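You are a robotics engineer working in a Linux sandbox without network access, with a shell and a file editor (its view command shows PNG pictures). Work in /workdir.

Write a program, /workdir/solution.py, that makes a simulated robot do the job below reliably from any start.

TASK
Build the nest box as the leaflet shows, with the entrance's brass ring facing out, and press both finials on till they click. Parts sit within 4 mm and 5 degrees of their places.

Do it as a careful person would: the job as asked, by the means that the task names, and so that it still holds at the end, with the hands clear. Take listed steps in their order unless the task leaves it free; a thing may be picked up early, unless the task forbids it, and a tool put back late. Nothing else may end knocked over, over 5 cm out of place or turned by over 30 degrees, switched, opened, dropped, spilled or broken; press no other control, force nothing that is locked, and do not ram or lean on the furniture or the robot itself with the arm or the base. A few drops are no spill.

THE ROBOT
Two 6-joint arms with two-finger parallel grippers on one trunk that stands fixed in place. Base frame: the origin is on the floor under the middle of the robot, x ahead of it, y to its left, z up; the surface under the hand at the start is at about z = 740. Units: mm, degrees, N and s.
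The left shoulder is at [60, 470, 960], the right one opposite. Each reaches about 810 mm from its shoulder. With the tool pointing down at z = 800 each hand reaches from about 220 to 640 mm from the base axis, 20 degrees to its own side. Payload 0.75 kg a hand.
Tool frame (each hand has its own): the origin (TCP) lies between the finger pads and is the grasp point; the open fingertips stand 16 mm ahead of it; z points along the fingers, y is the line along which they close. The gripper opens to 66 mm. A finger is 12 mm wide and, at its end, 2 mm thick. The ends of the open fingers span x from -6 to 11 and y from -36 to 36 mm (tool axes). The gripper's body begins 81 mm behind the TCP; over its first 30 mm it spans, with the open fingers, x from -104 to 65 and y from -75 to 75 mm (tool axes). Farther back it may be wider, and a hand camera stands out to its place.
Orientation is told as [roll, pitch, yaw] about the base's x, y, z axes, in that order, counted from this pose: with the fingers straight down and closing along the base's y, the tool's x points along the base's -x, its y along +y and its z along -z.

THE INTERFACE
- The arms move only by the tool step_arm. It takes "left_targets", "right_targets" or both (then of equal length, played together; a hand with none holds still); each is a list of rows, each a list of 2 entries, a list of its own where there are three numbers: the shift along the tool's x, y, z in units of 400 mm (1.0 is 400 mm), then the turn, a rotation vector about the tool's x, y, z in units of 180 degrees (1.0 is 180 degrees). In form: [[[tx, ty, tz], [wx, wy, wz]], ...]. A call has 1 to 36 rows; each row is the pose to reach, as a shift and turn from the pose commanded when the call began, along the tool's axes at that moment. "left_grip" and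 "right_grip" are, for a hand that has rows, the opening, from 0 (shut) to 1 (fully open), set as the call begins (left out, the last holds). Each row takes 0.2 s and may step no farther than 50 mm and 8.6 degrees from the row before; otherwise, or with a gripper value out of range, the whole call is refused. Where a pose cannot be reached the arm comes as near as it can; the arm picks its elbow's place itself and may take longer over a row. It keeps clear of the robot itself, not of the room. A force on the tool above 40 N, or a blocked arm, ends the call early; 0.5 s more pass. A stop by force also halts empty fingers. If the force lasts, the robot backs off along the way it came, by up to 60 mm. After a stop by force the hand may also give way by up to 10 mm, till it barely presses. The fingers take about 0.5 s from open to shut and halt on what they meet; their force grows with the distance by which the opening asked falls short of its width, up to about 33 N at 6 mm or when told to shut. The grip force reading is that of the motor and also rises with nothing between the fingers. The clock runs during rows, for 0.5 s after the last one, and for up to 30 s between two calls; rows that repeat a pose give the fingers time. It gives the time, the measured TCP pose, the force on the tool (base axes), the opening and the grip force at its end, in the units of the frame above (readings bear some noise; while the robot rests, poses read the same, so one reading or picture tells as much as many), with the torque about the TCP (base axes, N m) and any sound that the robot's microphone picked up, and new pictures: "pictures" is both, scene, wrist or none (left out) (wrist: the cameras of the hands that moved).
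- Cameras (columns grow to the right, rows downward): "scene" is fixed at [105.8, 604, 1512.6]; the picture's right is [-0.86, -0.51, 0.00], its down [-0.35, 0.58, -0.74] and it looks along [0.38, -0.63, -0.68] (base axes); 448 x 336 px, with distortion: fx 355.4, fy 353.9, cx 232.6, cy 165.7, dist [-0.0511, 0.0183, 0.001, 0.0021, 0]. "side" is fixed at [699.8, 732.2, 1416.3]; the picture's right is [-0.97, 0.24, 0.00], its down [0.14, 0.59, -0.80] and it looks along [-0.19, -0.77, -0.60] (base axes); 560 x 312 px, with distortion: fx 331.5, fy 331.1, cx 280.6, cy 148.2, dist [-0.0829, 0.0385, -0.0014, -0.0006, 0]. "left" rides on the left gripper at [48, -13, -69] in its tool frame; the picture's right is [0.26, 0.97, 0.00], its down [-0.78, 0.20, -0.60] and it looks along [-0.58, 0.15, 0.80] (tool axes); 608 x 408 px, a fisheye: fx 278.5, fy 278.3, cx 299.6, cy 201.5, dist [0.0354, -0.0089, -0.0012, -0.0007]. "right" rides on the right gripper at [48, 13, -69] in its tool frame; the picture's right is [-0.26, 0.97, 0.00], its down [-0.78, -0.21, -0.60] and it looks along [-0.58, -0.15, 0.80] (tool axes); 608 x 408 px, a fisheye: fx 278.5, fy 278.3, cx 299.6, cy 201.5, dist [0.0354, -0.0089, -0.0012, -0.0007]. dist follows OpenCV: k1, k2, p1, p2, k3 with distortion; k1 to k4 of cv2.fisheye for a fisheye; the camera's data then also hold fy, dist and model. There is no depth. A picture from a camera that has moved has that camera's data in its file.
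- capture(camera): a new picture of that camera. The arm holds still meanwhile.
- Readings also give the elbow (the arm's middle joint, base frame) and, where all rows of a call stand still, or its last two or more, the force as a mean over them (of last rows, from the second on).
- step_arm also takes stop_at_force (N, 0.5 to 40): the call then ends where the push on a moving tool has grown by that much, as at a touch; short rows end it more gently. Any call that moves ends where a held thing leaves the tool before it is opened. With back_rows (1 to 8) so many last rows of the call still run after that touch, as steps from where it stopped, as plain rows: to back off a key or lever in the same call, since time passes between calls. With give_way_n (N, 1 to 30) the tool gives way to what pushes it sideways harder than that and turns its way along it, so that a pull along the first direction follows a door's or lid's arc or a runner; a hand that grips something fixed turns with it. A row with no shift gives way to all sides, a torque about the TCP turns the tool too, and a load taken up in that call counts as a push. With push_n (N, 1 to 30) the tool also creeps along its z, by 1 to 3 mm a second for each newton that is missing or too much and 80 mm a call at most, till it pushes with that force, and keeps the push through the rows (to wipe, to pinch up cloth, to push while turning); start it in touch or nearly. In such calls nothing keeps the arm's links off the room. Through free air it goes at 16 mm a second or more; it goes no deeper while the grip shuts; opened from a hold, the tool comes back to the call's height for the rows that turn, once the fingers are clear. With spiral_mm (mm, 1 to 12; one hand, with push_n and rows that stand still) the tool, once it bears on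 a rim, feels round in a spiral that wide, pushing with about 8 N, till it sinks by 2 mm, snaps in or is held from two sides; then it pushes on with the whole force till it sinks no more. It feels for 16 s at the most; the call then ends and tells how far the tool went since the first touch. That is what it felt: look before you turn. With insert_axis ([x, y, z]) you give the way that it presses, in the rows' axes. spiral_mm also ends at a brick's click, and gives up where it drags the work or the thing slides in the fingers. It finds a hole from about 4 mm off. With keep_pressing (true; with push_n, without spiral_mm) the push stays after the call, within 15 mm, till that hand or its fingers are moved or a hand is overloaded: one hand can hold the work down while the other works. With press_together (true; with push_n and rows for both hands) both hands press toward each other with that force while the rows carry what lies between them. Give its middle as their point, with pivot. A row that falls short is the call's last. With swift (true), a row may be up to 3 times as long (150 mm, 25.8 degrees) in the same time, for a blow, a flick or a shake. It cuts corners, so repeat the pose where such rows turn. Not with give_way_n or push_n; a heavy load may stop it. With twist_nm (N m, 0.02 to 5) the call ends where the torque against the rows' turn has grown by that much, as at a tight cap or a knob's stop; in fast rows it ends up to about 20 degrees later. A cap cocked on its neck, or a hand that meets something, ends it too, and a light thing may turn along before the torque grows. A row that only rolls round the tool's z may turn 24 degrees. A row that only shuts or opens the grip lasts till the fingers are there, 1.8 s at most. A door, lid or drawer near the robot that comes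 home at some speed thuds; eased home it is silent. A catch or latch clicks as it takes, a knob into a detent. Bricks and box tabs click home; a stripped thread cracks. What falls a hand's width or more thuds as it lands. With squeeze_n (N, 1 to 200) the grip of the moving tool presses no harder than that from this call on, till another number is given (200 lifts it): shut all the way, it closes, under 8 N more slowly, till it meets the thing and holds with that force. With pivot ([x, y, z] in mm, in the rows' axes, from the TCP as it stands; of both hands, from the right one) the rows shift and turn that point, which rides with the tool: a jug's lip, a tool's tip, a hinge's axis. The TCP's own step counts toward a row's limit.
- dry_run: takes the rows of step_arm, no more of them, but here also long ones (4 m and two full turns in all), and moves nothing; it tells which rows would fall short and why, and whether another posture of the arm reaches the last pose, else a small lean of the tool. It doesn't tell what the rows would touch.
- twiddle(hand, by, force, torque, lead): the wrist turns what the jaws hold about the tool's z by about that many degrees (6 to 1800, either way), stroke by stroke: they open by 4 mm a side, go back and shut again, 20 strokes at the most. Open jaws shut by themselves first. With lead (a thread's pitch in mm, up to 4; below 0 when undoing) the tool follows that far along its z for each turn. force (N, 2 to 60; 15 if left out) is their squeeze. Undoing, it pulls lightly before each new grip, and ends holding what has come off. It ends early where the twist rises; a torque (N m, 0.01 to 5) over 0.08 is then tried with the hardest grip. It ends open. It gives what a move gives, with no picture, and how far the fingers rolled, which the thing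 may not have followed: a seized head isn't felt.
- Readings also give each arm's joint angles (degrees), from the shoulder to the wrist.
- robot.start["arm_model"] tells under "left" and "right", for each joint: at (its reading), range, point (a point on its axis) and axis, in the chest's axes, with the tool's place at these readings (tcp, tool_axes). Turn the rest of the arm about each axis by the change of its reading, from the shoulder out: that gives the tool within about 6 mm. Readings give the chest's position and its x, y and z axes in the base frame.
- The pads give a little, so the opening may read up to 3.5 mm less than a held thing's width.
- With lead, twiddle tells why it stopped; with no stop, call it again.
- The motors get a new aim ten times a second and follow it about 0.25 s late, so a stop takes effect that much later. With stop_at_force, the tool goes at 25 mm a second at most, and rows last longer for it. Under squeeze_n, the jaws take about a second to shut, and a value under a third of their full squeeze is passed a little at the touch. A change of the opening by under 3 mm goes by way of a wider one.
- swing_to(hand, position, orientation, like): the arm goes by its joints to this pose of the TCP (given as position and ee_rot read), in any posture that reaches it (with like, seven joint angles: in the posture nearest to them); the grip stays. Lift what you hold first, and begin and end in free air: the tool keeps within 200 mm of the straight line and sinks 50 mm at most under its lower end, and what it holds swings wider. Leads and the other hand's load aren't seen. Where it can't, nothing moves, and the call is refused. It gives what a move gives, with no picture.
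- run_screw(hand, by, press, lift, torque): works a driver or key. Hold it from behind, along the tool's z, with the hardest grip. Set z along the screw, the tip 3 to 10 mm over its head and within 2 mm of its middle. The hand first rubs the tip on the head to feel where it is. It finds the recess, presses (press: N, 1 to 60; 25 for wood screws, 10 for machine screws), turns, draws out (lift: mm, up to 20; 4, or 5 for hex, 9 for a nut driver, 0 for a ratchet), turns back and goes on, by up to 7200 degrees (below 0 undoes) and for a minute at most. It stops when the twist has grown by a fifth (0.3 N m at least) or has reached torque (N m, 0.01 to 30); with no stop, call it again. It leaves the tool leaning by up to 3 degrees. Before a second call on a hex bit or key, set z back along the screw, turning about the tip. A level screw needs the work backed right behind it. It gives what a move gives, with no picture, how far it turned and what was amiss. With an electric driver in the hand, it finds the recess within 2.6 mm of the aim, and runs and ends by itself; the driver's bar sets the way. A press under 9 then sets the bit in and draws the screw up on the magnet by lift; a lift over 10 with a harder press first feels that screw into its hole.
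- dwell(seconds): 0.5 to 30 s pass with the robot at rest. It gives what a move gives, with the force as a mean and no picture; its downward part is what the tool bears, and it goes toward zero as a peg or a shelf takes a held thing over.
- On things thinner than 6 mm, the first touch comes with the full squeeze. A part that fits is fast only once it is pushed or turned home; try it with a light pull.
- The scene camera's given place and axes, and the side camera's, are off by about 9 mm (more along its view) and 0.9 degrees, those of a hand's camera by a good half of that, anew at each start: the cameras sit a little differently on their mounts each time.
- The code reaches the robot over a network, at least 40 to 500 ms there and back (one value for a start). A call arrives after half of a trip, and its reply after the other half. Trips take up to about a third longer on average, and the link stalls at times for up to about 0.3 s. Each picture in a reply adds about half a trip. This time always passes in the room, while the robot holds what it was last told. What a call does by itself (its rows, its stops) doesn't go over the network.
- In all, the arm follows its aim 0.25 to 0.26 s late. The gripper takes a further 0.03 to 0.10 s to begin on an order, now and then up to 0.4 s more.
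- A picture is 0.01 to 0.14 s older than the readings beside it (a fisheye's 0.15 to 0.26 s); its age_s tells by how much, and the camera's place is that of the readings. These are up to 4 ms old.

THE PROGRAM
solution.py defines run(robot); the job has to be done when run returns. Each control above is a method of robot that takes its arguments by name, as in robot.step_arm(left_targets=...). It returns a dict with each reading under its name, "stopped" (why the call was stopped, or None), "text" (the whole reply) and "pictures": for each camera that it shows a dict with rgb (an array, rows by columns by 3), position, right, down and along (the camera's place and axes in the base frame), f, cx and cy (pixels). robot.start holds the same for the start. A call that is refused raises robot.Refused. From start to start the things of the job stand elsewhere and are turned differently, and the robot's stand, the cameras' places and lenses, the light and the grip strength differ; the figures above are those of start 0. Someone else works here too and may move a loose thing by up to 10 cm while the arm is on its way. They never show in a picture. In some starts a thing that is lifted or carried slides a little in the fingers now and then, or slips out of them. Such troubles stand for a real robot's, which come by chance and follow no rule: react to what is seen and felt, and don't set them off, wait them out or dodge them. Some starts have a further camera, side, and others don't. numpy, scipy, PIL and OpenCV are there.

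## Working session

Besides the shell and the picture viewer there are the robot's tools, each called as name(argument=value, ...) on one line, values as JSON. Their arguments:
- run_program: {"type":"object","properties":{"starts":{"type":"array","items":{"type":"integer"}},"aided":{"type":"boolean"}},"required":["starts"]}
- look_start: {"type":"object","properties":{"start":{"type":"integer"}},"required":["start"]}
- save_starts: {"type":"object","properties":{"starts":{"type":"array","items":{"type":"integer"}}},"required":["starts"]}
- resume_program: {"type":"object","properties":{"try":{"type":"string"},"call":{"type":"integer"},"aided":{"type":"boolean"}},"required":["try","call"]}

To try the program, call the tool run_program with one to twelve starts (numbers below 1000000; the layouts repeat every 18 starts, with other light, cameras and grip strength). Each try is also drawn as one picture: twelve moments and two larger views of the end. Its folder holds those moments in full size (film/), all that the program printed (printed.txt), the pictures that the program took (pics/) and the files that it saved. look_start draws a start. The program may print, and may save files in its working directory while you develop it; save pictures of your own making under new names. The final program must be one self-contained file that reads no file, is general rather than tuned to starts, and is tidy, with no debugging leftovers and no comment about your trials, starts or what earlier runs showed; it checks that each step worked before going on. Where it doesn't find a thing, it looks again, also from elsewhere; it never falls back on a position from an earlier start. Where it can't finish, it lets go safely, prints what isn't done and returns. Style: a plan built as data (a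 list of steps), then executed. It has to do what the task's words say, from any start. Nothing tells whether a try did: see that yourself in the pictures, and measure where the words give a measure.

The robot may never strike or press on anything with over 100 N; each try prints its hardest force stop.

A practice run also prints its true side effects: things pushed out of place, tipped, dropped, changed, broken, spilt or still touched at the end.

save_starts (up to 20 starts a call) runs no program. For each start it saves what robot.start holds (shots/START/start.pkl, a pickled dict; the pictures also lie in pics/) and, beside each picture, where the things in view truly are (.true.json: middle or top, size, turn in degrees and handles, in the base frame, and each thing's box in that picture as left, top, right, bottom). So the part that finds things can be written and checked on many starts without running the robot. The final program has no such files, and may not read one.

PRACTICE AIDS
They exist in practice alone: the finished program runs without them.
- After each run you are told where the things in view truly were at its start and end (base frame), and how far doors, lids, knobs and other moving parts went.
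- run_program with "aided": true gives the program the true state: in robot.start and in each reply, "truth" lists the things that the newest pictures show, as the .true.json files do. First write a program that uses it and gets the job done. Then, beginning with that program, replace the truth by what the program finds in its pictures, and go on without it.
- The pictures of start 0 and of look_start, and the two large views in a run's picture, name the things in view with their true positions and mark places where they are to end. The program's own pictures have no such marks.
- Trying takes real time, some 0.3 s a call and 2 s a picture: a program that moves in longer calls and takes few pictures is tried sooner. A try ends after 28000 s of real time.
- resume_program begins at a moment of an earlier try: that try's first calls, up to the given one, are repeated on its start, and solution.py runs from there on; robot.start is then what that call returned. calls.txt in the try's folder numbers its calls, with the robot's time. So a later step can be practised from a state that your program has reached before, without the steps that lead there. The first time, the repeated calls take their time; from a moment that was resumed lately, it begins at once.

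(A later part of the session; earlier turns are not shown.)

```bash
cd /workdir; cat src/f_paths.py src/g_drive.py src/k_plan.py
```

```text
# ---------------------------------------------------------------- free paths

BEAM = Shape().box((-200, -650, 700), (175, 650, 830), edges=False).finish(40)


def gap_between(a, A, b, B, within):
    if norm(apply(A, a.middle) - apply(B, b.middle)) > a.radius + b.radius + within:
        return within
    T = inv(B) @ A
    corners = apply(T, a.corners)
    if (corners.min(0) > b.high + within).any() or (corners.max(0) < b.low - within).any():
        return within
    return min(b.gap(apply(T, a.skin), within), a.gap(apply(inv(T), b.skin), within))


class Room:
    """What one arm has to keep clear of. others lists the other arm's postures; load is what rides with the tool."""

    def __init__(self, world, arm, ignore=(), others=None, planned=()):
        self.arm = arm
        bodies = [body for body in world.bodies if body not in ignore]
        self.things = [(body.shape, body.pose(), 0.0) for body in bodies if body.carrier() is not arm]
        self.things += [(BEAM, np.eye(4), 10.0), *planned]
        self.load = [(body.shape, inv(arm.tool()) @ body.pose()) for body in bodies if body.carrier() is arm]
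        self.margin = 28.0 if self.load else 18.0
        other = world.other(arm)
        for q in [other.q] if others is None else others:
            self.things += [(shape, T, 20.0) for shape, T in other.bulk(q, other.width)]
            if others and other.held:
                self.things.append((other.held.shape, other.tool(q) @ other.held.local, 20.0))
        self.middles = np.array([apply(T, shape.middle) for shape, T, _ in self.things])
        self.radii = np.array([shape.radius + extra for shape, _, extra in self.things])

    def gap(self, movers, within=30.0, enough=-1e9):
        for shape, T in movers:
            within = min(within, (shape.corners @ T[2, :3]).min() + T[2, 3] - TABLE)
            for i in np.nonzero(norm(self.middles - apply(T, shape.middle)) < self.radii + shape.radius + within)[0]:
                thing, place, extra = self.things[i]
                within = min(within, gap_between(shape, T, thing, place, max(0.0, within + extra)) - extra)
                if within < enough:
                    return within
        return within

    def gap_at(self, q, width, within=30.0, enough=-1e9):
        T = self.arm.tool(q)
        movers = [(shape, T @ local) for shape, local in self.load] + self.arm.bulk(q, width)
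        return self.gap(movers, within, enough)

    def passable(self, a, b, width, ends):
        """Whether the straight way in joint space is free; less room is asked for near the tight ends."""
        length, gone = max(1.0, travel_length(b - a)), 0.0
        while gone < length:
            q = a + (b - a) * gone / length
            needed = min([self.margin] + [gap - 3 + 0.12 * travel_length(q - end) for end, gap in ends])
            gap = self.gap_at(q, width, 60.0, needed)
            if gap < needed or self.arm.outreach(q) < min(90.0, self.arm.outreach(a) - 1):
                return False
            gone += max(8.0, gap - needed + 8)
        return True

    def tighten(self, way, width, ends):
        """Draws the way's corners in, as far as it stays free."""
        for share, i in itertools.product((1, 0.5, 0.5, 0.3), range(1, len(way) - 1)):
            q = way[i] + share * ((way[i - 1] + way[i + 1]) / 2 - way[i])
            if self.passable(way[i - 1], q, width, ends) and self.passable(q, way[i + 1], width, ends):
                way[i] = q
        return way

    def route(self, start, goal, width):
        """Joint angles to pass through on a free way to goal."""
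        way = self.search(start, goal, width)
        if not way:
            self.margin *= 0.6
            way = self.search(start, goal, width)
        if not way:
            raise Trouble('no free way for the %s arm' % self.arm.name)
        return way

    def search(self, start, goal, width):
        """Grows branches from both ends, the first of them straight up, till two can be joined."""
        arm, random = self.arm, np.random.default_rng(0)
        ends = [(q, self.gap_at(q, width)) for q in (start, goal)]
        trees = [[[start]], [[goal]]]
        if self.passable(start, goal, width, ends):
            return [goal]
        for attempt in range(260):
            mine, theirs = trees[attempt % 2], trees[1 - attempt % 2]
            branch = mine[0 if attempt < 8 else random.integers(len(mine))]
            if attempt < 8:
                q = arm.solve(shifted(arm.tool(branch[-1]), UP * (50 + 45 * (attempt // 2))))
            else:
                q = branch[-1] + random.uniform(0, 0.7) * (theirs[0][0] - branch[-1]) * random.integers(2)
                q = np.clip(q + random.normal([0, -12, 0, 0, 0, 0], [8, 12, 12, 12, 15, 12]), LOWEST, HIGHEST)
            if q is None or not self.passable(branch[-1], q, width, ends):
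                continue
            mine.append(branch + [q])
            for other in sorted(theirs, key=lambda way: travel_length(np.diff([q] + way[::-1], axis=0)).sum())[:3]:
                if self.passable(q, other[-1], width, ends):
                    way = mine[-1] + other[::-1]
                    way = way[::-1] if attempt % 2 else way
                    return (way if attempt < 8 else self.tighten(way, width, ends))[1:]
        note('  no way', *ends[0], *ends[1], len(trees[0]), len(trees[1]))
        return None


def travel_length(change):
    """About how far the hand's outermost point goes with this change of the joints."""
    return norm(change * LEVER) * 1.2


def vantage(world, arm, points, distance, cost, shun, others):
    """Joint angles from which the arm's camera sees the points well. cost rates the direction of view; shun lists
    directions to avoid, and others the other arm's postures."""
    points = np.atleast_2d(points)
    centre, eye = points.mean(0), arm.mount()[:3, 3]
    straight = math.degrees(math.atan2(*(centre - arm.shoulder)[1::-1]))
    ray = unit([-0.36, 0.1 * -arm.side, 1.0])
    options = []
    for heading, tilt, roll in itertools.product(range(-80, 81, 20), range(-15, 76, 15), (0, 150, -150, 75, -75)):
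        R = aim((0, 0, 0), straight + heading, tilt, roll)[:3, :3]
        if all(R @ ray @ old < 0.94 for old in shun):
            far = np.array([1.0, 1.3, 1.7, 2.3])
            tools = np.array([pose(centre - R @ (eye + ray * distance * k), R) for k in far])
            prices = 30 * (far - 1) + arm.strain(tools) + cost(R @ ray)
            options += [(price + travel_length(q - arm.q) / 60, q)
                        for price, q in zip(prices, arm.solve_all(tools)) if price < math.inf]
    room, best = Room(world, arm, others=others), (math.inf, None)
    for price, q in sorted(options, key=lambda option: option[0])[:400]:
        if price > best[0]:
            break
        if room.gap_at(q, OPEN, 25.0, 24.0) > 24:
            hidden = world.hidden(arm, points, arm.camera(q))
            best = min(best, (price + 120 * hidden.mean(), q), key=lambda option: option[0])
    return best[1]
# ---------------------------------------------------------------- driving the arms

FRICTION = np.array([0.16, 1.1, 0.33, 0.25, 0.25, 0.2])
RUN, LEAST_RUN = 16.0, np.array([0.35, 0.6, 0.5, 0.0, 0.5, 0.0])
STIFFNESS = np.array([2.0, 2.6, 4.6, 0.9, 0.9, 0.9])


def miss_of(T, goal):
    return np.concatenate([goal[:3, 3] - T[:3, 3], turn_of(goal[:3, :3] @ T[:3, :3].T)])


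def stray(T, goal, points, axis):
    """How far the points, which ride with the tool, lie from where they would be at goal: across axis and along it."""
    off = apply(T @ inv(goal), points).reshape(-1, 3) - points
    return norm(off - np.outer(off @ axis, axis)).max(), (off @ axis).min()


class Driver:
    """Moves the arms. Each joint trails its command by its friction, so the command leads by that much."""

    def __init__(self, robot):
        self.robot, self.world = robot, World(robot.start)
        self.reply, self.sounds = robot.start, []

    def call(self, name, **arguments):
        self.reply = getattr(self.robot, name)(**arguments)
        self.world.read(self.reply)
        self.sounds.append(str(self.reply.get('heard')))
        return self.reply

    def send(self, arm, commands, width=None, rest=0, **extra):
        """Plays joint commands as rows; tells whether they all ran."""
        rows, before = [], arm.command
        for q in commands:
            step = inv(arm.chain(before)[2]) @ arm.chain(q)[2]
            count = int(max(norm(step[:3, 3]) / 42, norm(turn_of(step)) / 7.5, np.abs(q - before).max() / 12)) + 1
            rows += list(np.linspace(before, q, count + 1)[1:])
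            before = q
        rows += [before] * rest
        for part in np.array_split(rows, 1 + (len(rows) - 1) // 36):
            back = inv(arm.chain(arm.command)[2])
            targets = [twist_of(back @ arm.chain(q)[2]) for q in part]
            arguments = {arm.name + '_targets': [[(t[:3] / 400).tolist(), (t[3:] / 180).tolist()] for t in targets]}
            if width is not None:
                arguments[arm.name + '_grip'] = min(1.0, width / OPEN)
            reply = self.call('step_arm', **arguments, **extra)
            arm.command = part[-1]
            short = reply['stopped'] or any('out of reach' in key for key in reply)
            if short:
                arm.command, arm.heading = arm.q.copy(), np.zeros(6)
            if arm.held and not self.holds(arm):
                raise Trouble('the %s left the fingers' % arm.held.kind)
            if short:
                return False
        return True

    @staticmethod
    def holds(arm):
        return arm.width > 0.4 * arm.grip.width

    def follow(self, arm, path, width=None, rest=0, trust=0.8):
        """Takes the joints through the angles in path, and learns by the share trust from where they end."""
        commands, mark = [], arm.command - arm.heading * FRICTION
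        for q in path:
            going = np.abs(q - mark) > 0.15
            arm.heading = np.where(going, np.sign(q - mark), arm.heading)
            mark = np.where(going, q, mark)
            commands.append(q + arm.heading * FRICTION)
        if not self.send(arm, commands, width, rest):
            return False
        arm.command = arm.command + trust * (arm.q + arm.heading * FRICTION - arm.command)
        return True

    def travel(self, arm, goal, width=None, tries=3):
        """Goes to the joint angles goal through free air."""
        wide = arm.width if width is None else max(width, arm.width)
        way = [arm.q] + Room(self.world, arm).route(arm.q, goal, wide)
        path = []
        for a, b in zip(way, way[1:]):
            count = 2 + int(max(travel_length(b - a) / 38, np.abs(b - a).max() / 7))
            part = np.arange(1, count + 1) / count
            path += list(a + (b - a) * (part - 0.6 * np.sin(2 * math.pi * part) / (2 * math.pi))[:, None])
        if not self.follow(arm, path, width, rest=1):
            # A nearly straight arm takes its own friction for a push.
            if not tries or arm.q[2] > 50:
                raise Trouble('the %s arm was stopped on its way' % arm.name)
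            self.travel(arm, goal, width, tries - 1)

    @staticmethod
    def joints(arm, T):
        q = arm.solve(T, -5)
        if q is None:
            raise Trouble('the %s arm cannot reach' % arm.name)
        return q

    def line(self, arm, start, goal, step):
        count = 1 + int(max(norm(goal[:3, 3] - start[:3, 3]), 3 * norm(turn_of(inv(start) @ goal))) / step - 0.01)
        return [self.joints(arm, blend(start, goal, i / count)) for i in range(1, count + 1)]

    def glide(self, arm, goal, step=12.0, start=None, **how):
        """Takes the tool straight to the pose goal."""
        return self.follow(arm, self.line(arm, arm.tool() if start is None else start, goal, step), **how)

    def run_up(self, arm, goal, axis, trust, point=None, past=0.0):
        """Backs off and comes along axis to goal, or so far past it, in even steps, so that each joint stops alike
        every time. Joints that would hardly move are set early and then kept still."""
        q = self.joints(arm, goal)
        rates = arm.rates(q, goal[:3, 3] if point is None else point) * np.repeat([1, 3], 3)[:, None]
        wanted = np.append(RUN * axis, np.zeros(3))
        way = np.linalg.lstsq(rates, wanted, rcond=0.01)[0]
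        idle = np.abs(way) < LEAST_RUN
        aside = idle * LEAST_RUN * np.sign(rates.T @ wanted + [20, 0, 0, 0, 0, 0])
        way = np.linalg.lstsq(rates * ~idle, wanted, rcond=0.01)[0]
        first = RUN - min(past, 0.0)
        lefts = np.append(first, np.linspace(first, -past, 1 + round((first + past) / 4))) / RUN
        path = [q - way * left - aside * max(0, 1 - max(0, i - 1) / 2) for i, left in enumerate(lefts)]
        self.follow(arm, path, trust=trust)

    def push(self, arm, force, point):
        """Commands the joints so far past where they are that the tool presses with this force at point."""
        torque = np.degrees(arm.rates(arm.q, point)[:3].T @ force) / 1000
        arm.heading = np.where(np.abs(torque) > 0.6 * FRICTION * STIFFNESS, np.sign(torque), 0)
        goal = arm.q + arm.heading * FRICTION + torque / STIFFNESS
        self.send(arm, np.linspace(arm.command, goal, 4)[1:], rest=1)

    def relax(self, arm):
        arm.heading = np.zeros(6)
        self.send(arm, [arm.q])

    def grip(self, arm, width):
        self.send(arm, [], width, rest=3)

    def photo(self, arm):
        return View(arm, Shot(self.robot.capture(camera=arm.name)['pictures'][arm.name]), self.reply)

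    def look(self, arm, *questions):
        view = self.photo(arm)
        self.world.weigh(arm, view.shot, questions, lambda other: self.photo(other).shot)
        return view


# ---------------------------------------------------------------- the plan

PLACES = [
    ('far right post', post_place(1, -1)), ('far left post', post_place(1, 1)),
    ('near right post', post_place(-1, -1)), ('near left post', post_place(-1, 1)),
    ('right wall', wall_place('wall', 0)), ('back wall', wall_place('wall', 90)), ('left wall', wall_place('wall', 180)),
    ('entrance wall', wall_place('entrance', -90)), ('perch', PERCH_PLACE),
    ('back gable', gable_place(1)), ('front gable', gable_place(-1)),
    ('left roof board', roof_place(1)), ('right roof board', roof_place(-1)), ('ridge bar', RIDGE_PLACE),
    ('back finial', finial_place(1)), ('front finial', finial_place(-1)),
]
PLAN = [
    ('find the parts', Builder.survey),
    ('bring the floor board within reach', Builder.prepare, [place for _, place in PLACES]),
    *[('fit the ' + name, Builder.fit, place) for name, place in PLACES],
    ('take the hands clear', Builder.retire),
]
TRIES = 6


def carry_out(builder, skill, *arguments):
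    for attempt in range(TRIES):
        try:
            if attempt:
                builder.recover()
            builder.find_lost()
            return skill(builder, *arguments)
        except (Trouble, builder.robot.Refused) as trouble:
            note('TROUBLE', trouble)
            if attempt == TRIES - 1 or isinstance(trouble, Hopeless):
                raise


def run(robot):
    builder = Builder(robot)
    for number, (_, *step) in enumerate(PLAN):
        try:
            carry_out(builder, *step)
        except Exception as trouble:
            note('GIVE UP', __import__('traceback').format_exc())
            builder.give_up()
            print('Stopped:', trouble)
            print('Not done:', '; '.join(step[0] for step in PLAN[number:]))
            return
        note('STEP', number)
    print('The nest box is built.')
```

```bash
cd /workdir; cat src/i_grips.py
```

```text
# ---------------------------------------------------------------- grips and places


class Grip:
    """The tool's pose in a part's frame. A loose grip will only do to bring the part nearer."""

    def __init__(self, T, width, price, loose, spare):
        self.T, self.width, self.price, self.loose = T, width, price, loose
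        self.open, self.loosed = min(OPEN, width + spare), width + 8


def pinches(point, closing, ahead, tilts, width, price=0.0, loose=False, spare=16):
    grips = []
    for tilt, y in itertools.product(tilts, (closing, -closing)):
        z = turn(closing * tilt) @ ahead
        T = pose(point, np.array([np.cross(y, z), y, z]).T) @ pose(-PAD)
        grips.append(Grip(T, width, price + (tilt / 40) ** 2, loose, spare))
    return grips


def around(point, tilts, width, **how):
    return [g for yaw in range(0, 360, 15) for g in pinches(point, rz(yaw) @ Y, -UP, tilts, width, **how)]


TILTS = (0, 12, -12, 24, -24, 36, -36, 48, -48, 60, -60, 72, -72)
WALL_GRIPS = [g for x, z in itertools.product((0, 12, -12, 24, -24), (110, 119, 129))
              for g in pinches((x, 0, z), Y, -UP, TILTS, 8, (x / 16) ** 2 + ((z - 110) / 11) ** 2)]
WALL_GRIPS += [g for x in (36, -36) for g in pinches((x, 0, 119), Y, -UP, TILTS, 8, 2, loose=True)]
GRIPS = {
    'post': [g for closing, z in itertools.product((X, Y), (106, 72, 128))
             for g in pinches((0, 0, z), closing, -UP, TILTS, 28, abs(z - 106) / 12, loose=z > 110)],
    'wall': WALL_GRIPS, 'entrance': WALL_GRIPS,
    'gable': pinches((0, 0, 42), Y, -UP, TILTS, 24) + around((0, 0, 84), (20, 40, 60), 7.7, price=3, loose=True),
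    'roof': [g for end, inset in itertools.product((1, -1), (5, 14, 24))
             for g in pinches((0, 0, 55 + end * (55 - inset)), Y, -end * UP, TILTS, 10, 2 - inset / 12)],
    'ridge': [g for x in (0, 25, -25, 65, -65)
              for g in pinches((x, 0, 14), Y, -UP, TILTS, 46, (x / 25) ** 2, loose=abs(x) > 30)],
    'finial': around((0, 0, 13), (0, 15, 30, 45, 60), 22),
    'perch': pinches((-19, 0, 4), Y, -UP, (-14, -24, -36), 13.2)
    + pinches((-19, 0, 4), Y, -UP, (0, 18, 36, -50), 13.2, loose=True),
    'floor': [g for quarter, y in itertools.product(range(0, 360, 90), (PITCH, -PITCH))
              for g in pinches(rz(quarter) @ [72, y, 18], rz(quarter) @ X, -UP, (0, 12, -12, 24, -24), 16, spare=8)],
}
GRIPS = {kind: [g for g in grips if gap_between(SHAPES['palm'], g.T, SHAPES[kind], np.eye(4), 12) > 10]
         for kind, grips in GRIPS.items()}
HALF_TURN = [np.eye(4), pose(R=rz(180))]
SAME = {
    'floor': [np.eye(4)], 'post': [np.eye(4)], 'entrance': [np.eye(4)], 'wall': HALF_TURN, 'gable': HALF_TURN,
    'ridge': HALF_TURN, 'roof': HALF_TURN + [pose((0, 0, 110), rx(180)) @ T for T in HALF_TURN],
    'finial': [pose(R=rz(a)) for a in range(0, 360, 15)], 'perch': [pose(R=rx(a)) for a in range(0, 360, 15)],
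}


class Place:
    """Where a part sits in the floor board's frame. It goes in along axis by depth; its points meet parts of the
    kind onto. It may be let go while it is short of its seat by slack."""

    def __init__(self, kind, T, axis, depth, points, onto, slack=3.2):
        self.kind, self.T, self.axis, self.depth, self.onto, self.slack = kind, T, unit(axis), depth, onto, slack
        self.mouth = apply(T, points) - self.axis * depth

    def at(self, out):
        return shifted(self.T, -self.axis * out)

    def frame(self, world):
        """The floor board's pose, bent to suit where the mating parts truly stand."""
        floor = world.of_kind('floor')[0]
        mates = [body for body in world.of_kind(self.onto) if body.home is not None]
        if not mates:
            return floor.pose()
        mates = [min(mates, key=lambda body: norm(apply(body.home, body.shape.middle) - p)) for p in self.mouth]
        found = np.array([apply(mate.local @ inv(mate.home), p) for mate, p in zip(mates, self.mouth)])
        R = turn(np.degrees(np.cross(unit(self.mouth[-1] - self.mouth[0]), unit(found[-1] - found[0]))))
        return floor.pose() @ pose(found.mean(0), R) @ pose(-self.mouth.mean(0))


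class Berth(Place):
    """The slot in a rack that a part came from."""

    def __init__(self, kind, rack, T):
        points = [(0, 0, -16)] if kind == 'post' else [(46, 0, 0), (-46, 0, 0)]
        super().__init__(kind, T, -UP, 16 if kind == 'post' else 20, points, None)
        self.rack = rack

    def frame(self, world):
        return self.rack.pose()


def post_place(x, y):
    return Place('post', pose((x * PITCH, y * PITCH, 18), rz(math.degrees(math.atan2(y, x)) + 135)), -UP, 16,
                 [(0, 0, -16)], None)


def wall_place(kind, yaw):
    return Place(kind, pose(R=rz(yaw)) @ pose((0, -PITCH, 18)), -UP, 140, [(46, 0, 0), (-46, 0, 0)], 'post')


def gable_place(x):
    return Place('gable', pose((x * PITCH, 0, 158), rz(90)), -UP, 12, [(PITCH, 0, 0), (-PITCH, 0, 0)], 'post')


def roof_place(y):
    out, up = unit([0, y, 1]), unit([0, -y, 1])
    T = pose([0, y * 53.9, 190.1] + 5 * out - 55 * up, np.array([np.cross(out, up), out, up]).T)
    return Place('roof', T, -out, 15, [(PITCH, -5, 55), (-PITCH, -5, 55)], 'gable')


def finial_place(x):
    return Place('finial', pose((x * PITCH, 0, 251)), -UP, 10, [(0, 0, 0)], 'gable')


PERCH_PLACE = Place('perch', pose((-60, 0, 78)), X, 16, [(16, 0, 0)], 'entrance')
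RIDGE_PLACE = Place('ridge', pose((0, 0, 229)), -UP, 32, [(PITCH, 0, 0), (-PITCH, 0, 0)], 'gable', slack=7)
HOUSE = Shape().box((-95, -80, 0), (80, 80, 160), edges=False).prism(
    [(-100, 150), (100, 150), (0, 270)], -88, 88, axes=(1, 2, 0), edges=False).finish(15)
REACH_BACK, LIFT, HOVER = 50.0, 40.0, 4.5


def backed(T, part=1.0):
    """Where the hand waits before it takes the grip T, and where it goes after letting go."""
    T = np.array(T)
    way = unit(0.6 * (UP - T[..., 2:3, 1] * T[..., :3, 1]) - T[..., :3, 2])
    T[..., :3, 3] += part * REACH_BACK * way
    return T


class Station:
    """Where a hand takes or leaves a part. Each of the ways is a row of the part's poses that ends at rest. With a
    site, the hand also keeps clear of the house that is to stand there."""

    def __init__(self, world, part, ways, tight=False, site=None):
        self.world, self.part, self.ways, self.tight, self.site = world, part, np.array(ways), tight, site
        self.grips, self.known, self.rooms = GRIPS[part.kind], {}, {}
        tools = self.ways[:, ::-1, None] @ np.array([grip.T for grip in self.grips])
        self.tools = np.concatenate([tools, backed(tools[:, :1], 0.4), backed(tools[:, :1])], 1)
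        self.price = {arm: arm.strain(self.tools).max(1) for arm in world.arms}

    def room(self, arm):
        if arm not in self.rooms:
            planned = [] if self.site is None else [(HOUSE, self.site, 0.0)]
            self.rooms[arm] = Room(self.world, arm, [self.part], (), planned)
        return self.rooms[arm]

    def fits(self, arm, T, width):
        room, hand = self.room(arm), arm.hand(T, width)
        if self.tight and self.part.kind == 'roof':
            # The lower finger stays against the board as the hand opens, and may just brush the other board.
            hand = arm.hand(T, 5.0)
        return room.gap(hand[:2], 2.0, 0.8) >= 0.8 and room.gap(hand[2:] + arm.links(arm.solve(T)), 9.0, 8.0) >= 8

    def free(self, arm, way, number):
        """Whether the arm and its hand are clear of everything with this grip."""
        if (arm, way, number) not in self.known:
            grip = self.grips[number]
            width = grip.loosed if self.tight else grip.open
            self.known[arm, way, number] = all(self.fits(arm, T, width) for T in self.tools[way, :, number])
        return self.known[arm, way, number]


def resting(world, part, T, site=None):
    return Station(world, part, [[shifted(T, UP * LIFT) @ same, T @ same] for same in SAME[part.kind]], site=site)


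def seat(world, part, place, frame):
    outs = (place.depth + HOVER + RUN, place.depth / 2, 0)
    return Station(world, part, [[frame @ place.at(out) @ same for out in outs] for same in SAME[part.kind]], True)


Move = collections.namedtuple('Move', 'price part arm grip way')


def firm(arm, grip):
    return not grip.loose


def anyhow(arm, grip):
    return True


def prices(source, target, allowed):
    return np.array([source.price[arm][0] + target.price[arm]
                     + [grip.price if allowed(arm, grip) else np.inf for grip in source.grips]
                     for arm in source.world.arms])


def moves(source, target, allowed=firm, limit=1000):
    """Yields the moves from source to target in one grip, the best first."""
    total = prices(source, target, allowed)
    for index in np.argsort(total, None)[:min(limit, np.isfinite(total).sum())]:
        side, way, number = np.unravel_index(index, total.shape)
        arm = source.world.arms[side]
        if source.free(arm, 0, number) and target.free(arm, way, number):
            yield Move(total[side, way, number], source.part, arm, source.grips[number], way)


def cheapest(*arguments):
    return next(moves(*arguments), None)


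def arms_apart(T, *both):
    """Whether the arms of two moves keep clear of each other while both grip the part at T."""
    ours, theirs = (move.arm.bulk(move.arm.solve(T @ move.grip.T), move.grip.open) for move in both)
    return all(gap_between(*a, *b, 21) > 20 for a, b in itertools.product(ours, theirs))


def passing(source, target, allowed):
    """The price, the two moves and the pose in the air by which a part goes from one hand to the other."""
    world, part, options = source.world, source.part, []
    rolls = (90, -90) if part.kind == 'roof' else (0,)
    for x, z, roll, yaw in itertools.product((300, 370), (900, 980, 1060), rolls, range(0, 360, 30)):
        T = pose((x, 0, z), rz(yaw) @ rx(roll)) @ pose(-part.shape.middle)
        if source.room(world.arms[0]).gap([(part.shape, T)]) > 25:
            air = Station(world, part, [[T]])
            least = prices(source, air, anyhow).min((1, 2))[::-1] + prices(air, target, allowed).min((1, 2))
            options.append((least.min(), world.arms[1 - least.argmin()], air, T))
    best = (math.inf, None, None, None)
    for least, giver, air, T in sorted(options, key=lambda option: option[0]):
        if least + 2 >= best[0]:
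            break
        takes = moves(air, target, lambda arm, grip: arm is not giver and allowed(arm, grip), 150)
        for second in itertools.islice(takes, 6):
            gives = moves(source, air, lambda arm, grip: arm is giver
                          and norm(apply(grip.T, PAD) - apply(second.grip.T, PAD)) > 34, 60)
            first = next((move for move in gives if arms_apart(T, move, second)), None)
            if first and first.price + second.price < best[0]:
                best = (first.price + second.price, first, second, T)
    return best


# ---------------------------------------------------------------- room on the table

SITE, SITE_YAW = np.array([365.0, 45.0]), -5.0


def on_table(world, outline, margin):
    return depth_in(world.table, outline).min() >= margin


def site_for(world):
    """Where both arms can work on the floor board, with its mortises over the table and nothing fixed in its way."""
    floor, best = world.of_kind('floor')[0], (math.inf, None)
    outlines = [footprint(body.shape, body.pose()) for body in world.of_kind('leaflet', *RACKS)]
    yaw = max(SITE_YAW, yaw_of(floor.pose()) - 25)
    for x, y in itertools.product(range(330, 500, 5), range(-60, 121, 5)):
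        T = pose((x, y, TABLE), rz(yaw))
        if on_table(world, apply(T, np.pad(CORNERS, ((0, 0), (0, 1)))), 8):
            there, swept = footprint(floor.shape, T), footprint(floor.shape, floor.pose(), T)
            price = (((x, y) - SITE) ** 2 / [600, 400]).sum()
            price += sum(max(0.0, 25 - apart(outline, there)) ** 2 / 30 + 100 * (apart(outline, swept) < 0)
                         for outline in outlines)
            best = min(best, (price, T), key=lambda option: option[0])
    if best[1] is None:
        raise Trouble('no room on the table to build')
    return best[1]


def in_way(world, part, site, swept):
    """Whether a loose part lies where the floor board has to pass, or too near the site to be taken later."""
    outline = footprint(part.shape, part.pose())
    if apart(outline, swept) < 12:
        return True
    if apart(outline, footprint(HOUSE, site)) > 90:
        return False
    later = resting(world, part, part.pose(), site)
    move = cheapest(later, later, anyhow)
    return move is None or move.price > 6


def free_spots(world, part, area):
    """Poses on the table where the part would lie clear of the area and of all else, the handiest first."""
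    others = [footprint(body.shape, body.pose()) for body in world.bodies if body is not part] + [area]
    yaws = {'finial': [0], 'perch': [-40, -10, 20]}.get(part.kind, range(0, 180, 30))
    spots = []
    for x, y, yaw in itertools.product(range(250, 641, 30), range(-570, 631, 30), yaws):
        T = pose((x, y, TABLE - part.shape.low[2]), rz(yaw))
        outline = footprint(part.shape, T)
        if math.hypot(x - 60, abs(y) - 470) < 640 and on_table(world, outline, 10):
            if all(apart(outline, other) > 22 for other in others):
                room = min(apart(outline, other) for other in others)
                spots.append((norm(T[:2, 3] - part.middle()[:2]) / 200 + 80 / room, T))
    return sorted(spots, key=lambda spot: spot[0])


def staging(world, part, place, frame, area):
    """The price, a move that sets the part down where it can well be taken for its place, and that spot."""
    source, target = resting(world, part, part.pose()), seat(world, part, place, frame)
    spots, rated, detour = free_spots(world, part, area), [], 12
    for price, T in spots[:80] + spots[80::1 + len(spots) // 160]:
        spot = resting(world, part, T, frame)
        least = price + prices(source, spot, anyhow).min() + min(detour, prices(spot, target, firm).min())
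        rated.append((least, price, spot, T))
    best = (math.inf, None, None)
    for least, price, spot, T in sorted(rated, key=lambda option: option[0]):
        if least + 1 >= best[0]:
            break
        first = cheapest(source, spot, anyhow, 200)
        if first:
            second = cheapest(spot, target, firm, 200)
            price += first.price + min(detour, second.price if second else detour)
            best = min(best, (price, first, T @ SAME[part.kind][first.way]), key=lambda option: option[0])
    return best
```

```bash
cd /workdir; cat src/d_world.py
```

```text
# ---------------------------------------------------------------- pictures

def camera_pose(picture):
    u, _, vt = np.linalg.svd(np.array([picture['right'], picture['down'], picture['along']], float).T)
    return pose(picture['position'], u @ vt)


class Shot:
    """A picture from a hand's fisheye camera."""

    def __init__(self, picture):
        self.rgb, self.k = picture['rgb'], picture['dist']
        self.focal = np.array([picture['f'], picture['fy']])
        self.centre = np.array([picture['cx'], picture['cy']])
        self.size = np.array(self.rgb.shape[1::-1])
        self.image = cv2.GaussianBlur(self.rgb.astype(np.float32), (0, 0), 0.6)
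        self.image = 16 * np.sqrt(self.image + 20)
        self.blurred = {}

    def project(self, points):
        k = self.k
        r = np.hypot(points[..., 0], points[..., 1]) + 1e-9
        t = np.arctan2(r, points[..., 2])
        s = np.minimum(t * t, 2.0)
        scale = t * (1 + s * (k[0] + s * (k[1] + s * (k[2] + s * k[3])))) / r
        return points[..., :2] * scale[..., None] * self.focal + self.centre

    def rays(self, pixels):
        k = self.k
        flat = (np.asarray(pixels, float) - self.centre) / self.focal
        t = d = norm(flat) + 1e-9
        for _ in range(6):
            s = t * t
            t = d / (1 + s * (k[0] + s * (k[1] + s * (k[2] + s * k[3]))))
        return np.concatenate([flat * (np.sin(t) / d)[..., None], np.cos(t)[..., None]], -1)

    def inside(self, pixels):
        return ((pixels > 4) & (pixels < self.size - 5)).all(-1) & (norm(pixels - self.centre) < 292)

    @staticmethod
    def sample(image, pixels):
        return cv2.remap(image, pixels.astype(np.float32), None, cv2.INTER_LINEAR)

    def grain(self, blur):
        """The edges' directions as doubled angles, as long as the edge is clear."""
        if not self.blurred:
            gx, gy = cv2.Sobel(self.image, -1, 1, 0) / 8, cv2.Sobel(self.image, -1, 0, 1) / 8
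            power = (gx * gx + gy * gy).sum(2) + 50
            self.blurred[0] = np.dstack([(gx * gx - gy * gy).sum(2) / power, 2 * (gx * gy).sum(2) / power])
        if blur not in self.blurred:
            self.blurred[blur] = cv2.GaussianBlur(self.blurred[0], (0, 0), blur)
        return self.blurred[blur]

    def crossings(self, pixels, normals, reach):
        """The offsets and strengths of the three clearest edges across each pixel."""
        steps = np.arange(-reach - 1, reach + 1.01, 0.5)
        line = pixels[:, None] + normals[:, None] * steps[:, None]
        along = (normals[:, ::-1] * [1.3, -1.3])[:, None]
        profile = sum(self.sample(self.image, line + k * along) for k in (-1, 0, 1)) / 3
        slope = norm(profile[:, 2:] - profile[:, :-2])
        a, b, c = slope[:, :-2], slope[:, 1:-1], slope[:, 2:]
        strength = np.where((b > a) & (b >= c) & (b > 3), b, 0)
        offset = steps[2:-2] + 0.25 * (a - c) / np.minimum(a - 2 * b + c, -1e-6)
        best = np.argsort(-strength, 1)[:, :3]
        return np.take_along_axis(offset, best, 1), np.take_along_axis(strength, best, 1)


class Trace:
    """The visible edge points of one shape in one picture, and how they move with its twist in the camera's frame."""

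    def __init__(self, shot, shape, T, screens, step):
        points, tangents, self.edge = shape.outline(inv(T)[:3, 3], step)
        self.clear = shape.clearness(inv(T)[:3, 3], points, tangents)
        points, tangents = apply(T, points), tangents @ T[:3, :3].T
        self.pixels = shot.project(points)
        along = shot.project(points + 0.1 * tangents) - self.pixels
        keep = shot.inside(self.pixels) & (norm(along) * norm(points) > 0.02 * shot.focal[0]) & (norm(points) > 35)
        for screen, back, margin in screens:
            if keep.any():
                keep[keep] = ~screen.hides(back[:3, 3], apply(back, points[keep]), margin)
        self.points, self.pixels = points[keep], self.pixels[keep]
        self.edge, self.clear = self.edge[keep], self.clear[keep]
        self.normals = unit(along[keep, ::-1] * [-1, 1])
        flow = np.stack([shot.project(self.points + d) - self.pixels for d in 0.01 * np.eye(3)], -1) / 0.01
        self.flow = np.concatenate([flow, np.radians(np.cross(self.points[:, None], flow))], -1)
        self.rate = np.einsum('ni,nij->nj', self.normals, self.flow)
        self.weight = self.clear ** 0.5 / (1 + np.bincount(self.edge, minlength=1)[self.edge] / 5.0)

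    def __len__(self):
        return len(self.edge)

    def spread(self, doubt):
        """By how many pixels the edges may be off, given the twist's covariance."""
        return math.sqrt(max(0.0, np.percentile(((self.rate @ doubt) * self.rate).sum(1), 85)))

    def match(self, moved, width):
        miss = self.offsets - moved[:, None]
        trust = self.strengths ** 2 / (self.strengths ** 2 + 50) / (1 + (miss / width) ** 2) ** 2
        rows, best = np.arange(len(miss)), trust.argmax(1)
        return self.offsets[rows, best], trust[rows, best] * self.weight


def root(covariance):
    values, vectors = np.linalg.eigh(covariance)
    return vectors * np.sqrt(values.clip(0))


def sweep(shot, traces, doubt, spread):
    """Searches the twist, drawn from the covariance doubt, that lays the traces on the picture's edges."""
    pick = slice(None, None, 1 + sum(map(len, traces)) // 350)
    pixels, normals, flow = (np.concatenate([getattr(t, key) for t in traces])[pick]
                             for key in ('pixels', 'normals', 'flow'))
    doubled = np.stack([normals[:, 0] ** 2 - normals[:, 1] ** 2, 2 * normals[:, 0] * normals[:, 1]], -1)
    scale = root(doubt)
    flow = (flow.reshape(-1, 6) @ scale).T.astype(np.float32)
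    random = np.random.default_rng(0)
    best, size = np.zeros((1, 6)), 1.3
    while True:
        blur = 4 if size * spread > 8 else 2 if size * spread > 2.5 else 1
        count = 700 if len(best) > 1 else int(min(4000, 500 + 200 * spread))
        tries = best[random.integers(len(best), size=count)] + size * random.normal(size=(count, 6))
        tries[:len(best)] = best
        places = (tries.astype(np.float32) @ flow).reshape(count, -1, 2) + pixels.astype(np.float32)
        seen = shot.sample(shot.grain(blur), places).reshape(count, -1) @ doubled.ravel().astype(np.float32)
        score = seen / len(pixels) * blur ** 0.7 - 0.004 * (tries ** 2).sum(1)
        best = tries[np.argsort(-score)[:12]]
        if size * spread < 0.8:
            return scale @ best[0]
        size *= 0.55


# ---------------------------------------------------------------- what is where

ON_TABLE = np.array([1, 1, 0.02, 0.01, 0.01, 1])
SLIP, SLIDE = np.array([1.5, 0.15, 1.5, 0.8, 2.0, 0.8]), np.array([4.0, 0.1, 4.0, 1.2, 6.0, 1.2])
PLAY, POST_PLAY = [0.7, 0.7, 0.6, 0.4, 0.4, 0.5], [0.2, 0.2, 0.3, 0.7, 0.7, 0.6]
PAD = np.array([3.0, 0.0, 8.0])

# How a body may have moved if less than enough of it is found: each guess is a move and a doubt in the frame about.
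Question = collections.namedtuple('Question', 'body enough about guesses')


class Marks(collections.namedtuple('Marks', 'fit seen found sought', defaults=(0.0, 0, 0.0, 0.0))):
    """Of the edge points that should be seen, the share fit is; found and sought count them, short edges favoured."""

    @property
    def surplus(self):
        """How much more was found than chance gives."""
        return self.found - 0.3 * self.sought


def found_doubt(kind):
    return ON_TABLE * [2.5, 2.5, 1, 1, 1, 130 / SHAPES[kind].radius]


def level_frame(body):
    return inv(body.pose()) @ pose(body.middle())


def pad_frame(part):
    return inv(part.local) @ pose(PAD)


def shoved(body, sizes=(5, 14)):
    """Has the body been pushed along the table?"""
    return Question(body, 0.68, level_frame(body), [(pose(), ON_TABLE * [k, k, 1, 1, 1, k / 2.5]) for k in sizes])


def swapped(body):
    """Does the body lie the other way round?"""
    return Question(body, 1.0, level_frame(body), [(pose(R=rz(180)), found_doubt(body.kind))])


def settled(body):
    """Has the body come to rest a little off its place?"""
    return Question(body, 0.55, level_frame(body), [(pose(), np.array([2, 2, 5, 1, 1, 1]) * k) for k in (1, 2)])


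def slid(part, enough=0.85):
    """Has the held part slid in the fingers since it was taken, along them or by its weight?"""
    down, back = unit(-part.holder.tool()[2, :3] * [1, 0, 1]), PAD - apply(part.local @ part.holder.grip.T, PAD)
    shifts = [far * UP for far in (-10, 0, 9, 18, 27)] + [far * down for far in (9, 18, 27) if down[2] < 0.93]
    guesses = [(pose(back + way), SLIDE) for way in shifts] + [(pose(), 2.2 * SLIDE)]
    return Question(part, enough, pad_frame(part), guesses)


def strayed(part):
    """The questions to ask of a part that is about to be taken."""
    if part.carrier():
        return [slid(part)]
    if part.holder:
        return [shoved(part.holder), settled(part)]
    return [swapped(part), shoved(part, [5])] if part.kind == 'perch' else [shoved(part, [5])]


class Body:
    """A thing whose pose is given in its holder's frame: the room, an arm's tool or another body."""

    def __init__(self, kind, first):
        self.kind, self.shape, self.slot = kind, SHAPES[kind], slice(first, first + 6)
        self.holder, self.local = None, np.eye(4)
        self.marks, self.home, self.origin, self.lost = Marks(), None, None, False

    @property
    def fit(self):
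        return self.marks.fit

    def pose(self):
        if self.holder is None:
            return self.local
        return (self.holder.tool() if isinstance(self.holder, Arm) else self.holder.pose()) @ self.local

    def middle(self):
        return apply(self.pose(), self.shape.middle)

    def carrier(self):
        return self.holder.carrier() if isinstance(self.holder, Body) else self.holder

    def sway(self, size):
        J = np.zeros((6, size)) if self.holder is None else self.holder.sway(size)
        J[:, self.slot] = adjoint(self.pose())
        return J


class World:
    """A Kalman filter over the arms' errors and the bodies' poses, fed by edges in the hands' pictures."""

    def __init__(self, start):
        self.arms = [Arm(name, start, i * len(ARM_DOUBT)) for i, name in enumerate(('left', 'right'))]
        self.forget()

    def forget(self):
        self.cov = np.diag(np.tile(ARM_DOUBT, 2) ** 2)
        self.bodies, self.table = [], None
        for arm in self.arms:
            arm.error = np.zeros(len(ARM_DOUBT))

    def other(self, arm):
        return self.arms[arm is self.arms[0]]

    def of_kind(self, *kinds):
        return [body for body in self.bodies if body.kind in kinds]

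    def add(self, kind, local, doubt, holder=None):
        body = Body(kind, len(self.cov))
        self.cov = np.pad(self.cov, (0, 6))
        self.bodies.append(body)
        self.put(body, local, doubt, holder)
        return body

    def put(self, body, local, doubt, holder=None, about=None):
        body.local, body.holder = local, holder
        self.cov[body.slot], self.cov[:, body.slot] = 0, 0
        self.loosen(body, doubt, about)

    def lay(self, body, T):
        """Notes that the body rests on the table about at T."""
        self.put(body, T, np.zeros(6))
        self.loosen(body, found_doubt(body.kind), level_frame(body))

    def loosen(self, body, doubt, about=None):
        """Adds doubt, given in the frame about that rides with the body."""
        A = np.eye(6) if about is None else adjoint(about)
        self.cov[body.slot, body.slot] += A @ np.diag(np.square(doubt)) @ A.T

    def relabel(self, body, kind, yaw):
        body.kind, body.shape = kind, SHAPES[kind]
        self.reframe(body, pose(R=rz(yaw)))

    def reframe(self, body, T):
        """Counts the body's pose from its frame T on."""
        A = adjoint(inv(T))
        body.local = body.local @ T
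        self.cov[body.slot] = A @ self.cov[body.slot]
        self.cov[:, body.slot] = self.cov[:, body.slot] @ A.T

    def hand_over(self, body, holder):
        """Gives the body a new holder and leaves it where it is."""
        size, T = len(self.cov), body.pose()
        J = body.sway(size) - (0 if holder is None else holder.sway(size))
        F = np.eye(size)
        F[body.slot] = adjoint(inv(T)) @ J
        self.cov = F @ self.cov @ F.T
        body.holder, body.local = holder, np.eye(4)
        body.local = inv(body.pose()) @ T

    def read(self, reply):
        for arm in self.arms:
            before = arm.q
            arm.read(reply)
            keep = math.exp(-np.abs(arm.q - before).max() / 25 - 0.03)
            arm.error[WOBBLE] *= keep
            self.fade(np.r_[arm.slot][WOBBLE], keep, ARM_DOUBT[WOBBLE])

    def fade(self, rows, keep, doubt):
        self.cov[rows] *= keep
        self.cov[:, rows] *= keep
        self.cov[rows, rows] += (1 - keep ** 2) * np.square(doubt)

    def jostle(self, head, keep=0.5):
        """After a touch the body may have moved a little, and each part fitted to it lies anywhere in its play."""
        self.loosen(head, ON_TABLE * [0.6, 0.6, 0, 0, 0, 0.3])
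        for body in self.family(head):
            if body.home is not None:
                body.local = blend(body.home, body.local, keep)
                self.fade(np.r_[body.slot], keep, POST_PLAY if body.kind == 'post' else PLAY)

    def state(self):
        return [arm.error for arm in self.arms], [body.local for body in self.bodies]

    def set_state(self, state, change):
        for arm, error in zip(self.arms, state[0]):
            arm.error = error + change[arm.slot]
        for body, local in zip(self.bodies, state[1]):
            body.local = local @ nudge(change[body.slot])

    def link(self, arm, body):
        """How the body's twist in the arm's camera frame follows from the state; None stands for the room."""
        size = len(self.cov)
        J = (0 if body is None else body.sway(size)) - arm.sway(size)
        J = adjoint(inv(arm.camera())) @ J
        J[:, arm.slot][:, MOUNT] -= np.eye(6)
        return J

    def screens(self, arm, camera=None):
        """All that may hide something from the arm's camera."""
        other, C = self.other(arm), arm.camera() if camera is None else camera
        things = [(body.shape, body.pose(), -0.25) for body in self.bodies]
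        things += [(shape, T, 1.0) for shape, T in arm.hand(C @ inv(arm.mount()), arm.width)[:2]]
        things += [(shape, T, 2.0) for shape, T in other.bulk(other.q, other.width)]
        return [(shape, inv(T) @ C, margin) for shape, T, margin in things]

    def hidden(self, arm, points, camera=None):
        C = arm.camera() if camera is None else camera
        local = apply(inv(C), points)
        return np.any([shape.hides(back[:3, 3], apply(back, local), margin)
                       for shape, back, margin in self.screens(arm, C)], 0)

    def traces(self, arm, shot, bodies, step=0.014):
        back, screens, found = inv(arm.camera()), self.screens(arm), {}
        for body in bodies:
            if isinstance(body, Body):
                found[body] = Trace(shot, body.shape, back @ body.pose(), screens, step)
            else:
                shape, T = arm.hand(inv(arm.mount()), arm.width)[body]
                found[body] = Trace(shot, shape, T, [s for s in screens if s[2] < 0 or s[2] > 1], 2 * step)
        return {body: trace for body, trace in found.items() if len(trace) >= 8}

    def adjust(self, arm, shot, bodies, known, guess, widths):
        """Fits the state to the edges of these bodies (0 and 1 are the arm's fingers), starting from guess."""
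        state, size = self.state(), len(self.cov)
        change, cov, traces = guess, self.cov, {}
        for width in widths:
            self.set_state(state, change)
            traces = self.traces(arm, shot, bodies)
            if not traces:
                break
            links = {body: self.link(arm, body if isinstance(body, Body) else arm) for body in traces}
            discount_crowded(list(traces.values()), known)
            for trace in traces.values():
                trace.offsets, trace.strengths = shot.crossings(trace.pixels, trace.normals, max(3, int(3 * width)))
            start = change
            for _ in range(4):
                H, g = np.zeros((size, size)), np.zeros(size)
                for body, trace in traces.items():
                    A = links[body]
                    moved = trace.rate @ (A @ (change - start))
                    offset, trust = trace.match(moved, width)
                    weighted = trace.rate.T * trust / max(0.5, 0.5 * width) ** 2
                    H += A.T @ (weighted @ trace.rate) @ A
                    g += A.T @ (weighted @ offset)
                    near = ((np.abs(trace.offsets - moved[:, None]) < 1) & (trace.strengths > 4)).any(1)
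                    trace.marks = Marks(np.average(near, weights=trace.clear), len(trace),
                                        near @ trace.weight, trace.weight.sum())
                cov = np.linalg.solve(np.eye(size) + self.cov @ H, self.cov)
                change = cov @ (g + H @ start)
        self.set_state(state, np.zeros(size))
        return change, (cov + cov.T) / 2, traces

    def see(self, arm, shot, bodies=None, known=()):
        """Takes in a picture of these bodies, or of all, and gives each its marks."""
        state, change, cov = self.state(), np.zeros(len(self.cov)), self.cov
        bodies = bodies or [0, 1] + self.bodies
        traces = self.traces(arm, shot, bodies, 0.025)
        links = {body: self.link(arm, body if isinstance(body, Body) else arm) for body in traces}
        room = self.link(arm, None)
        fingers = [body for body in (0, 1) if body in traces]
        standing = [body for body in traces if body not in fingers and body.carrier() is None
                    and traces[body].spread((links[body] - room) @ cov @ (links[body] - room).T) < 4]
        things = [body for body in traces if body not in fingers]
        families = [[body for body in things if head in (body, body.holder)] for head in self.bodies]
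        groups = [fingers, standing] + [family for family in families if len(family) > 1] + [[body] for body in things]
        for group in filter(None, groups):
            A = links[max(group, key=lambda body: len(traces[body]))]
            doubt = A @ cov @ A.T
            spread = np.median([traces[body].spread(doubt) for body in group])
            if spread > 1.2:
                self.set_state(state, change)
                now = list(self.traces(arm, shot, group, 0.02).values())
                if now:
                    twist = sweep(shot, now, doubt, spread)
                    info = sum(t.rate.T @ t.rate / len(t) for t in now) * 8
                    gain = cov @ A.T @ np.linalg.solve(np.eye(6) + info @ doubt, info)
                    change = change + cov @ A.T @ np.linalg.solve(doubt + 1e-6 * np.eye(6), twist)
                    cov = cov - gain @ A @ cov
        self.set_state(state, np.zeros(len(cov)))
        change, cov, traces = self.adjust(arm, shot, list(traces), known, change, (2.0, 1.2, 0.8))
        good = [body for body, trace in traces.items() if trace.marks.fit >= 0.5]
        for body in set(bodies) - {0, 1}:
            body.marks = traces[body].marks if body in traces else Marks()
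        if len(good) < len(traces):
            change, cov, _ = self.adjust(arm, shot, good, known, change, (1.2, 0.8))
        if good:
            self.set_state(state, change)
            self.cov = cov
        return [traces[body] for body in good]

    def snapshot(self):
        return self.state(), self.cov.copy(), [body.marks for body in self.bodies]

    def restore(self, state, cov, marks):
        self.set_state(state, np.zeros(len(cov)))
        self.cov = cov.copy()
        for body, its in zip(self.bodies, marks):
            body.marks = its

    def family(self, head):
        return [body for body in self.bodies if head in (body, body.holder)]

    def clarity(self, head):
        """The marks of a body and all that sits on it, taken together."""
        marks = np.array([body.marks for body in self.family(head)])
        return Marks(marks[:, 0] @ marks[:, 1] / max(1, marks[:, 1].sum()), *marks[:, 1:].sum(0))

    def merit(self, body, prior):
        """How well the body's edges were found, less a price for straying from the prior."""
        step = twist_of(inv(prior[0][1][self.bodies.index(body)]) @ body.local)
        surprise = step @ np.linalg.solve(prior[1][body.slot, body.slot] + 1e-3 * np.eye(6), step)
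        return self.clarity(body).surplus - 0.5 * max(0.0, surprise - 5)

    def suppose(self, snapshot, question, guess):
        self.restore(*snapshot)
        body, about = question.body, question.about
        body.local = body.local @ about @ guess[0] @ inv(about)
        self.loosen(body, guess[1], about)
        return self.snapshot()

    def weigh(self, arm, shot, questions, witness=None):
        """Takes in a picture. For each question, the guess that suits the picture best is kept, or none. Before a part
        counts as moved in the other hand, that hand's camera has its say too: witness takes its picture."""
        prior, other = self.snapshot(), self.other(arm)
        self.see(arm, shot)
        for question in questions:
            head, family = question.body, self.family(question.body)
            marks, unmoved = self.clarity(head), self.snapshot()
            if self.merit(head, prior) > (question.enough - 0.3) * marks.sought or marks.seen < 15:
                continue
            self.restore(*prior)
            known = self.see(arm, shot, [0, 1] + [body for body in self.bodies if body not in family])
            rest = self.snapshot()
            self.see(arm, shot, family, known)
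            merits, outcomes = [self.merit(head, rest)], [(None, unmoved)]
            for guess in question.guesses:
                supposed = self.suppose(rest, question, guess)
                self.see(arm, shot, family, known)
                if self.clarity(head).fit > 0.55:
                    merits.append(self.merit(head, supposed) - 2 - 0.03 * marks.sought)
                    outcomes.append((guess, self.snapshot()))
            if np.argmax(merits) and head.holder is other:
                second = witness(other)
                for number, (_, outcome) in enumerate(outcomes):
                    self.restore(*outcome)
                    self.see(other, second, [0, 1, head])
                    merits[number] += head.marks.surplus
            guess, outcome = outcomes[np.argmax(merits)]
            if guess:
                prior = self.suppose(prior, question, guess)
            self.restore(*outcome)


def discount_crowded(traces, known):
    """Edges that run side by side within a few pixels blur into each other and count for little, as do those that
    the known traces account for; of edges that coincide only one counts."""
    pixels, normals = (np.concatenate([getattr(t, key) for t in [*traces, *known]]) for key in ('pixels', 'normals'))
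    edge = np.concatenate([t.edge + 1000 * k for k, t in enumerate([*traces, *known])])
    i, j = cKDTree(pixels).query_pairs(4.0, output_type='ndarray').T
    across = np.abs(((pixels[j] - pixels[i]) * normals[i]).sum(1))
    close = (edge[i] != edge[j]) & (np.abs((normals[i] * normals[j]).sum(1)) > 0.85) & (across < 3)
    clear = np.ones(len(edge))
    clear[j[close]] = clear[i[close & ((across > 0.7) | (edge[j] >= 1000 * len(traces)))]] = 0.1
    for trace, part in zip(traces, np.split(clear, np.cumsum([len(t) for t in traces]))):
        trace.clear, trace.weight = trace.clear * part, trace.weight * part
```

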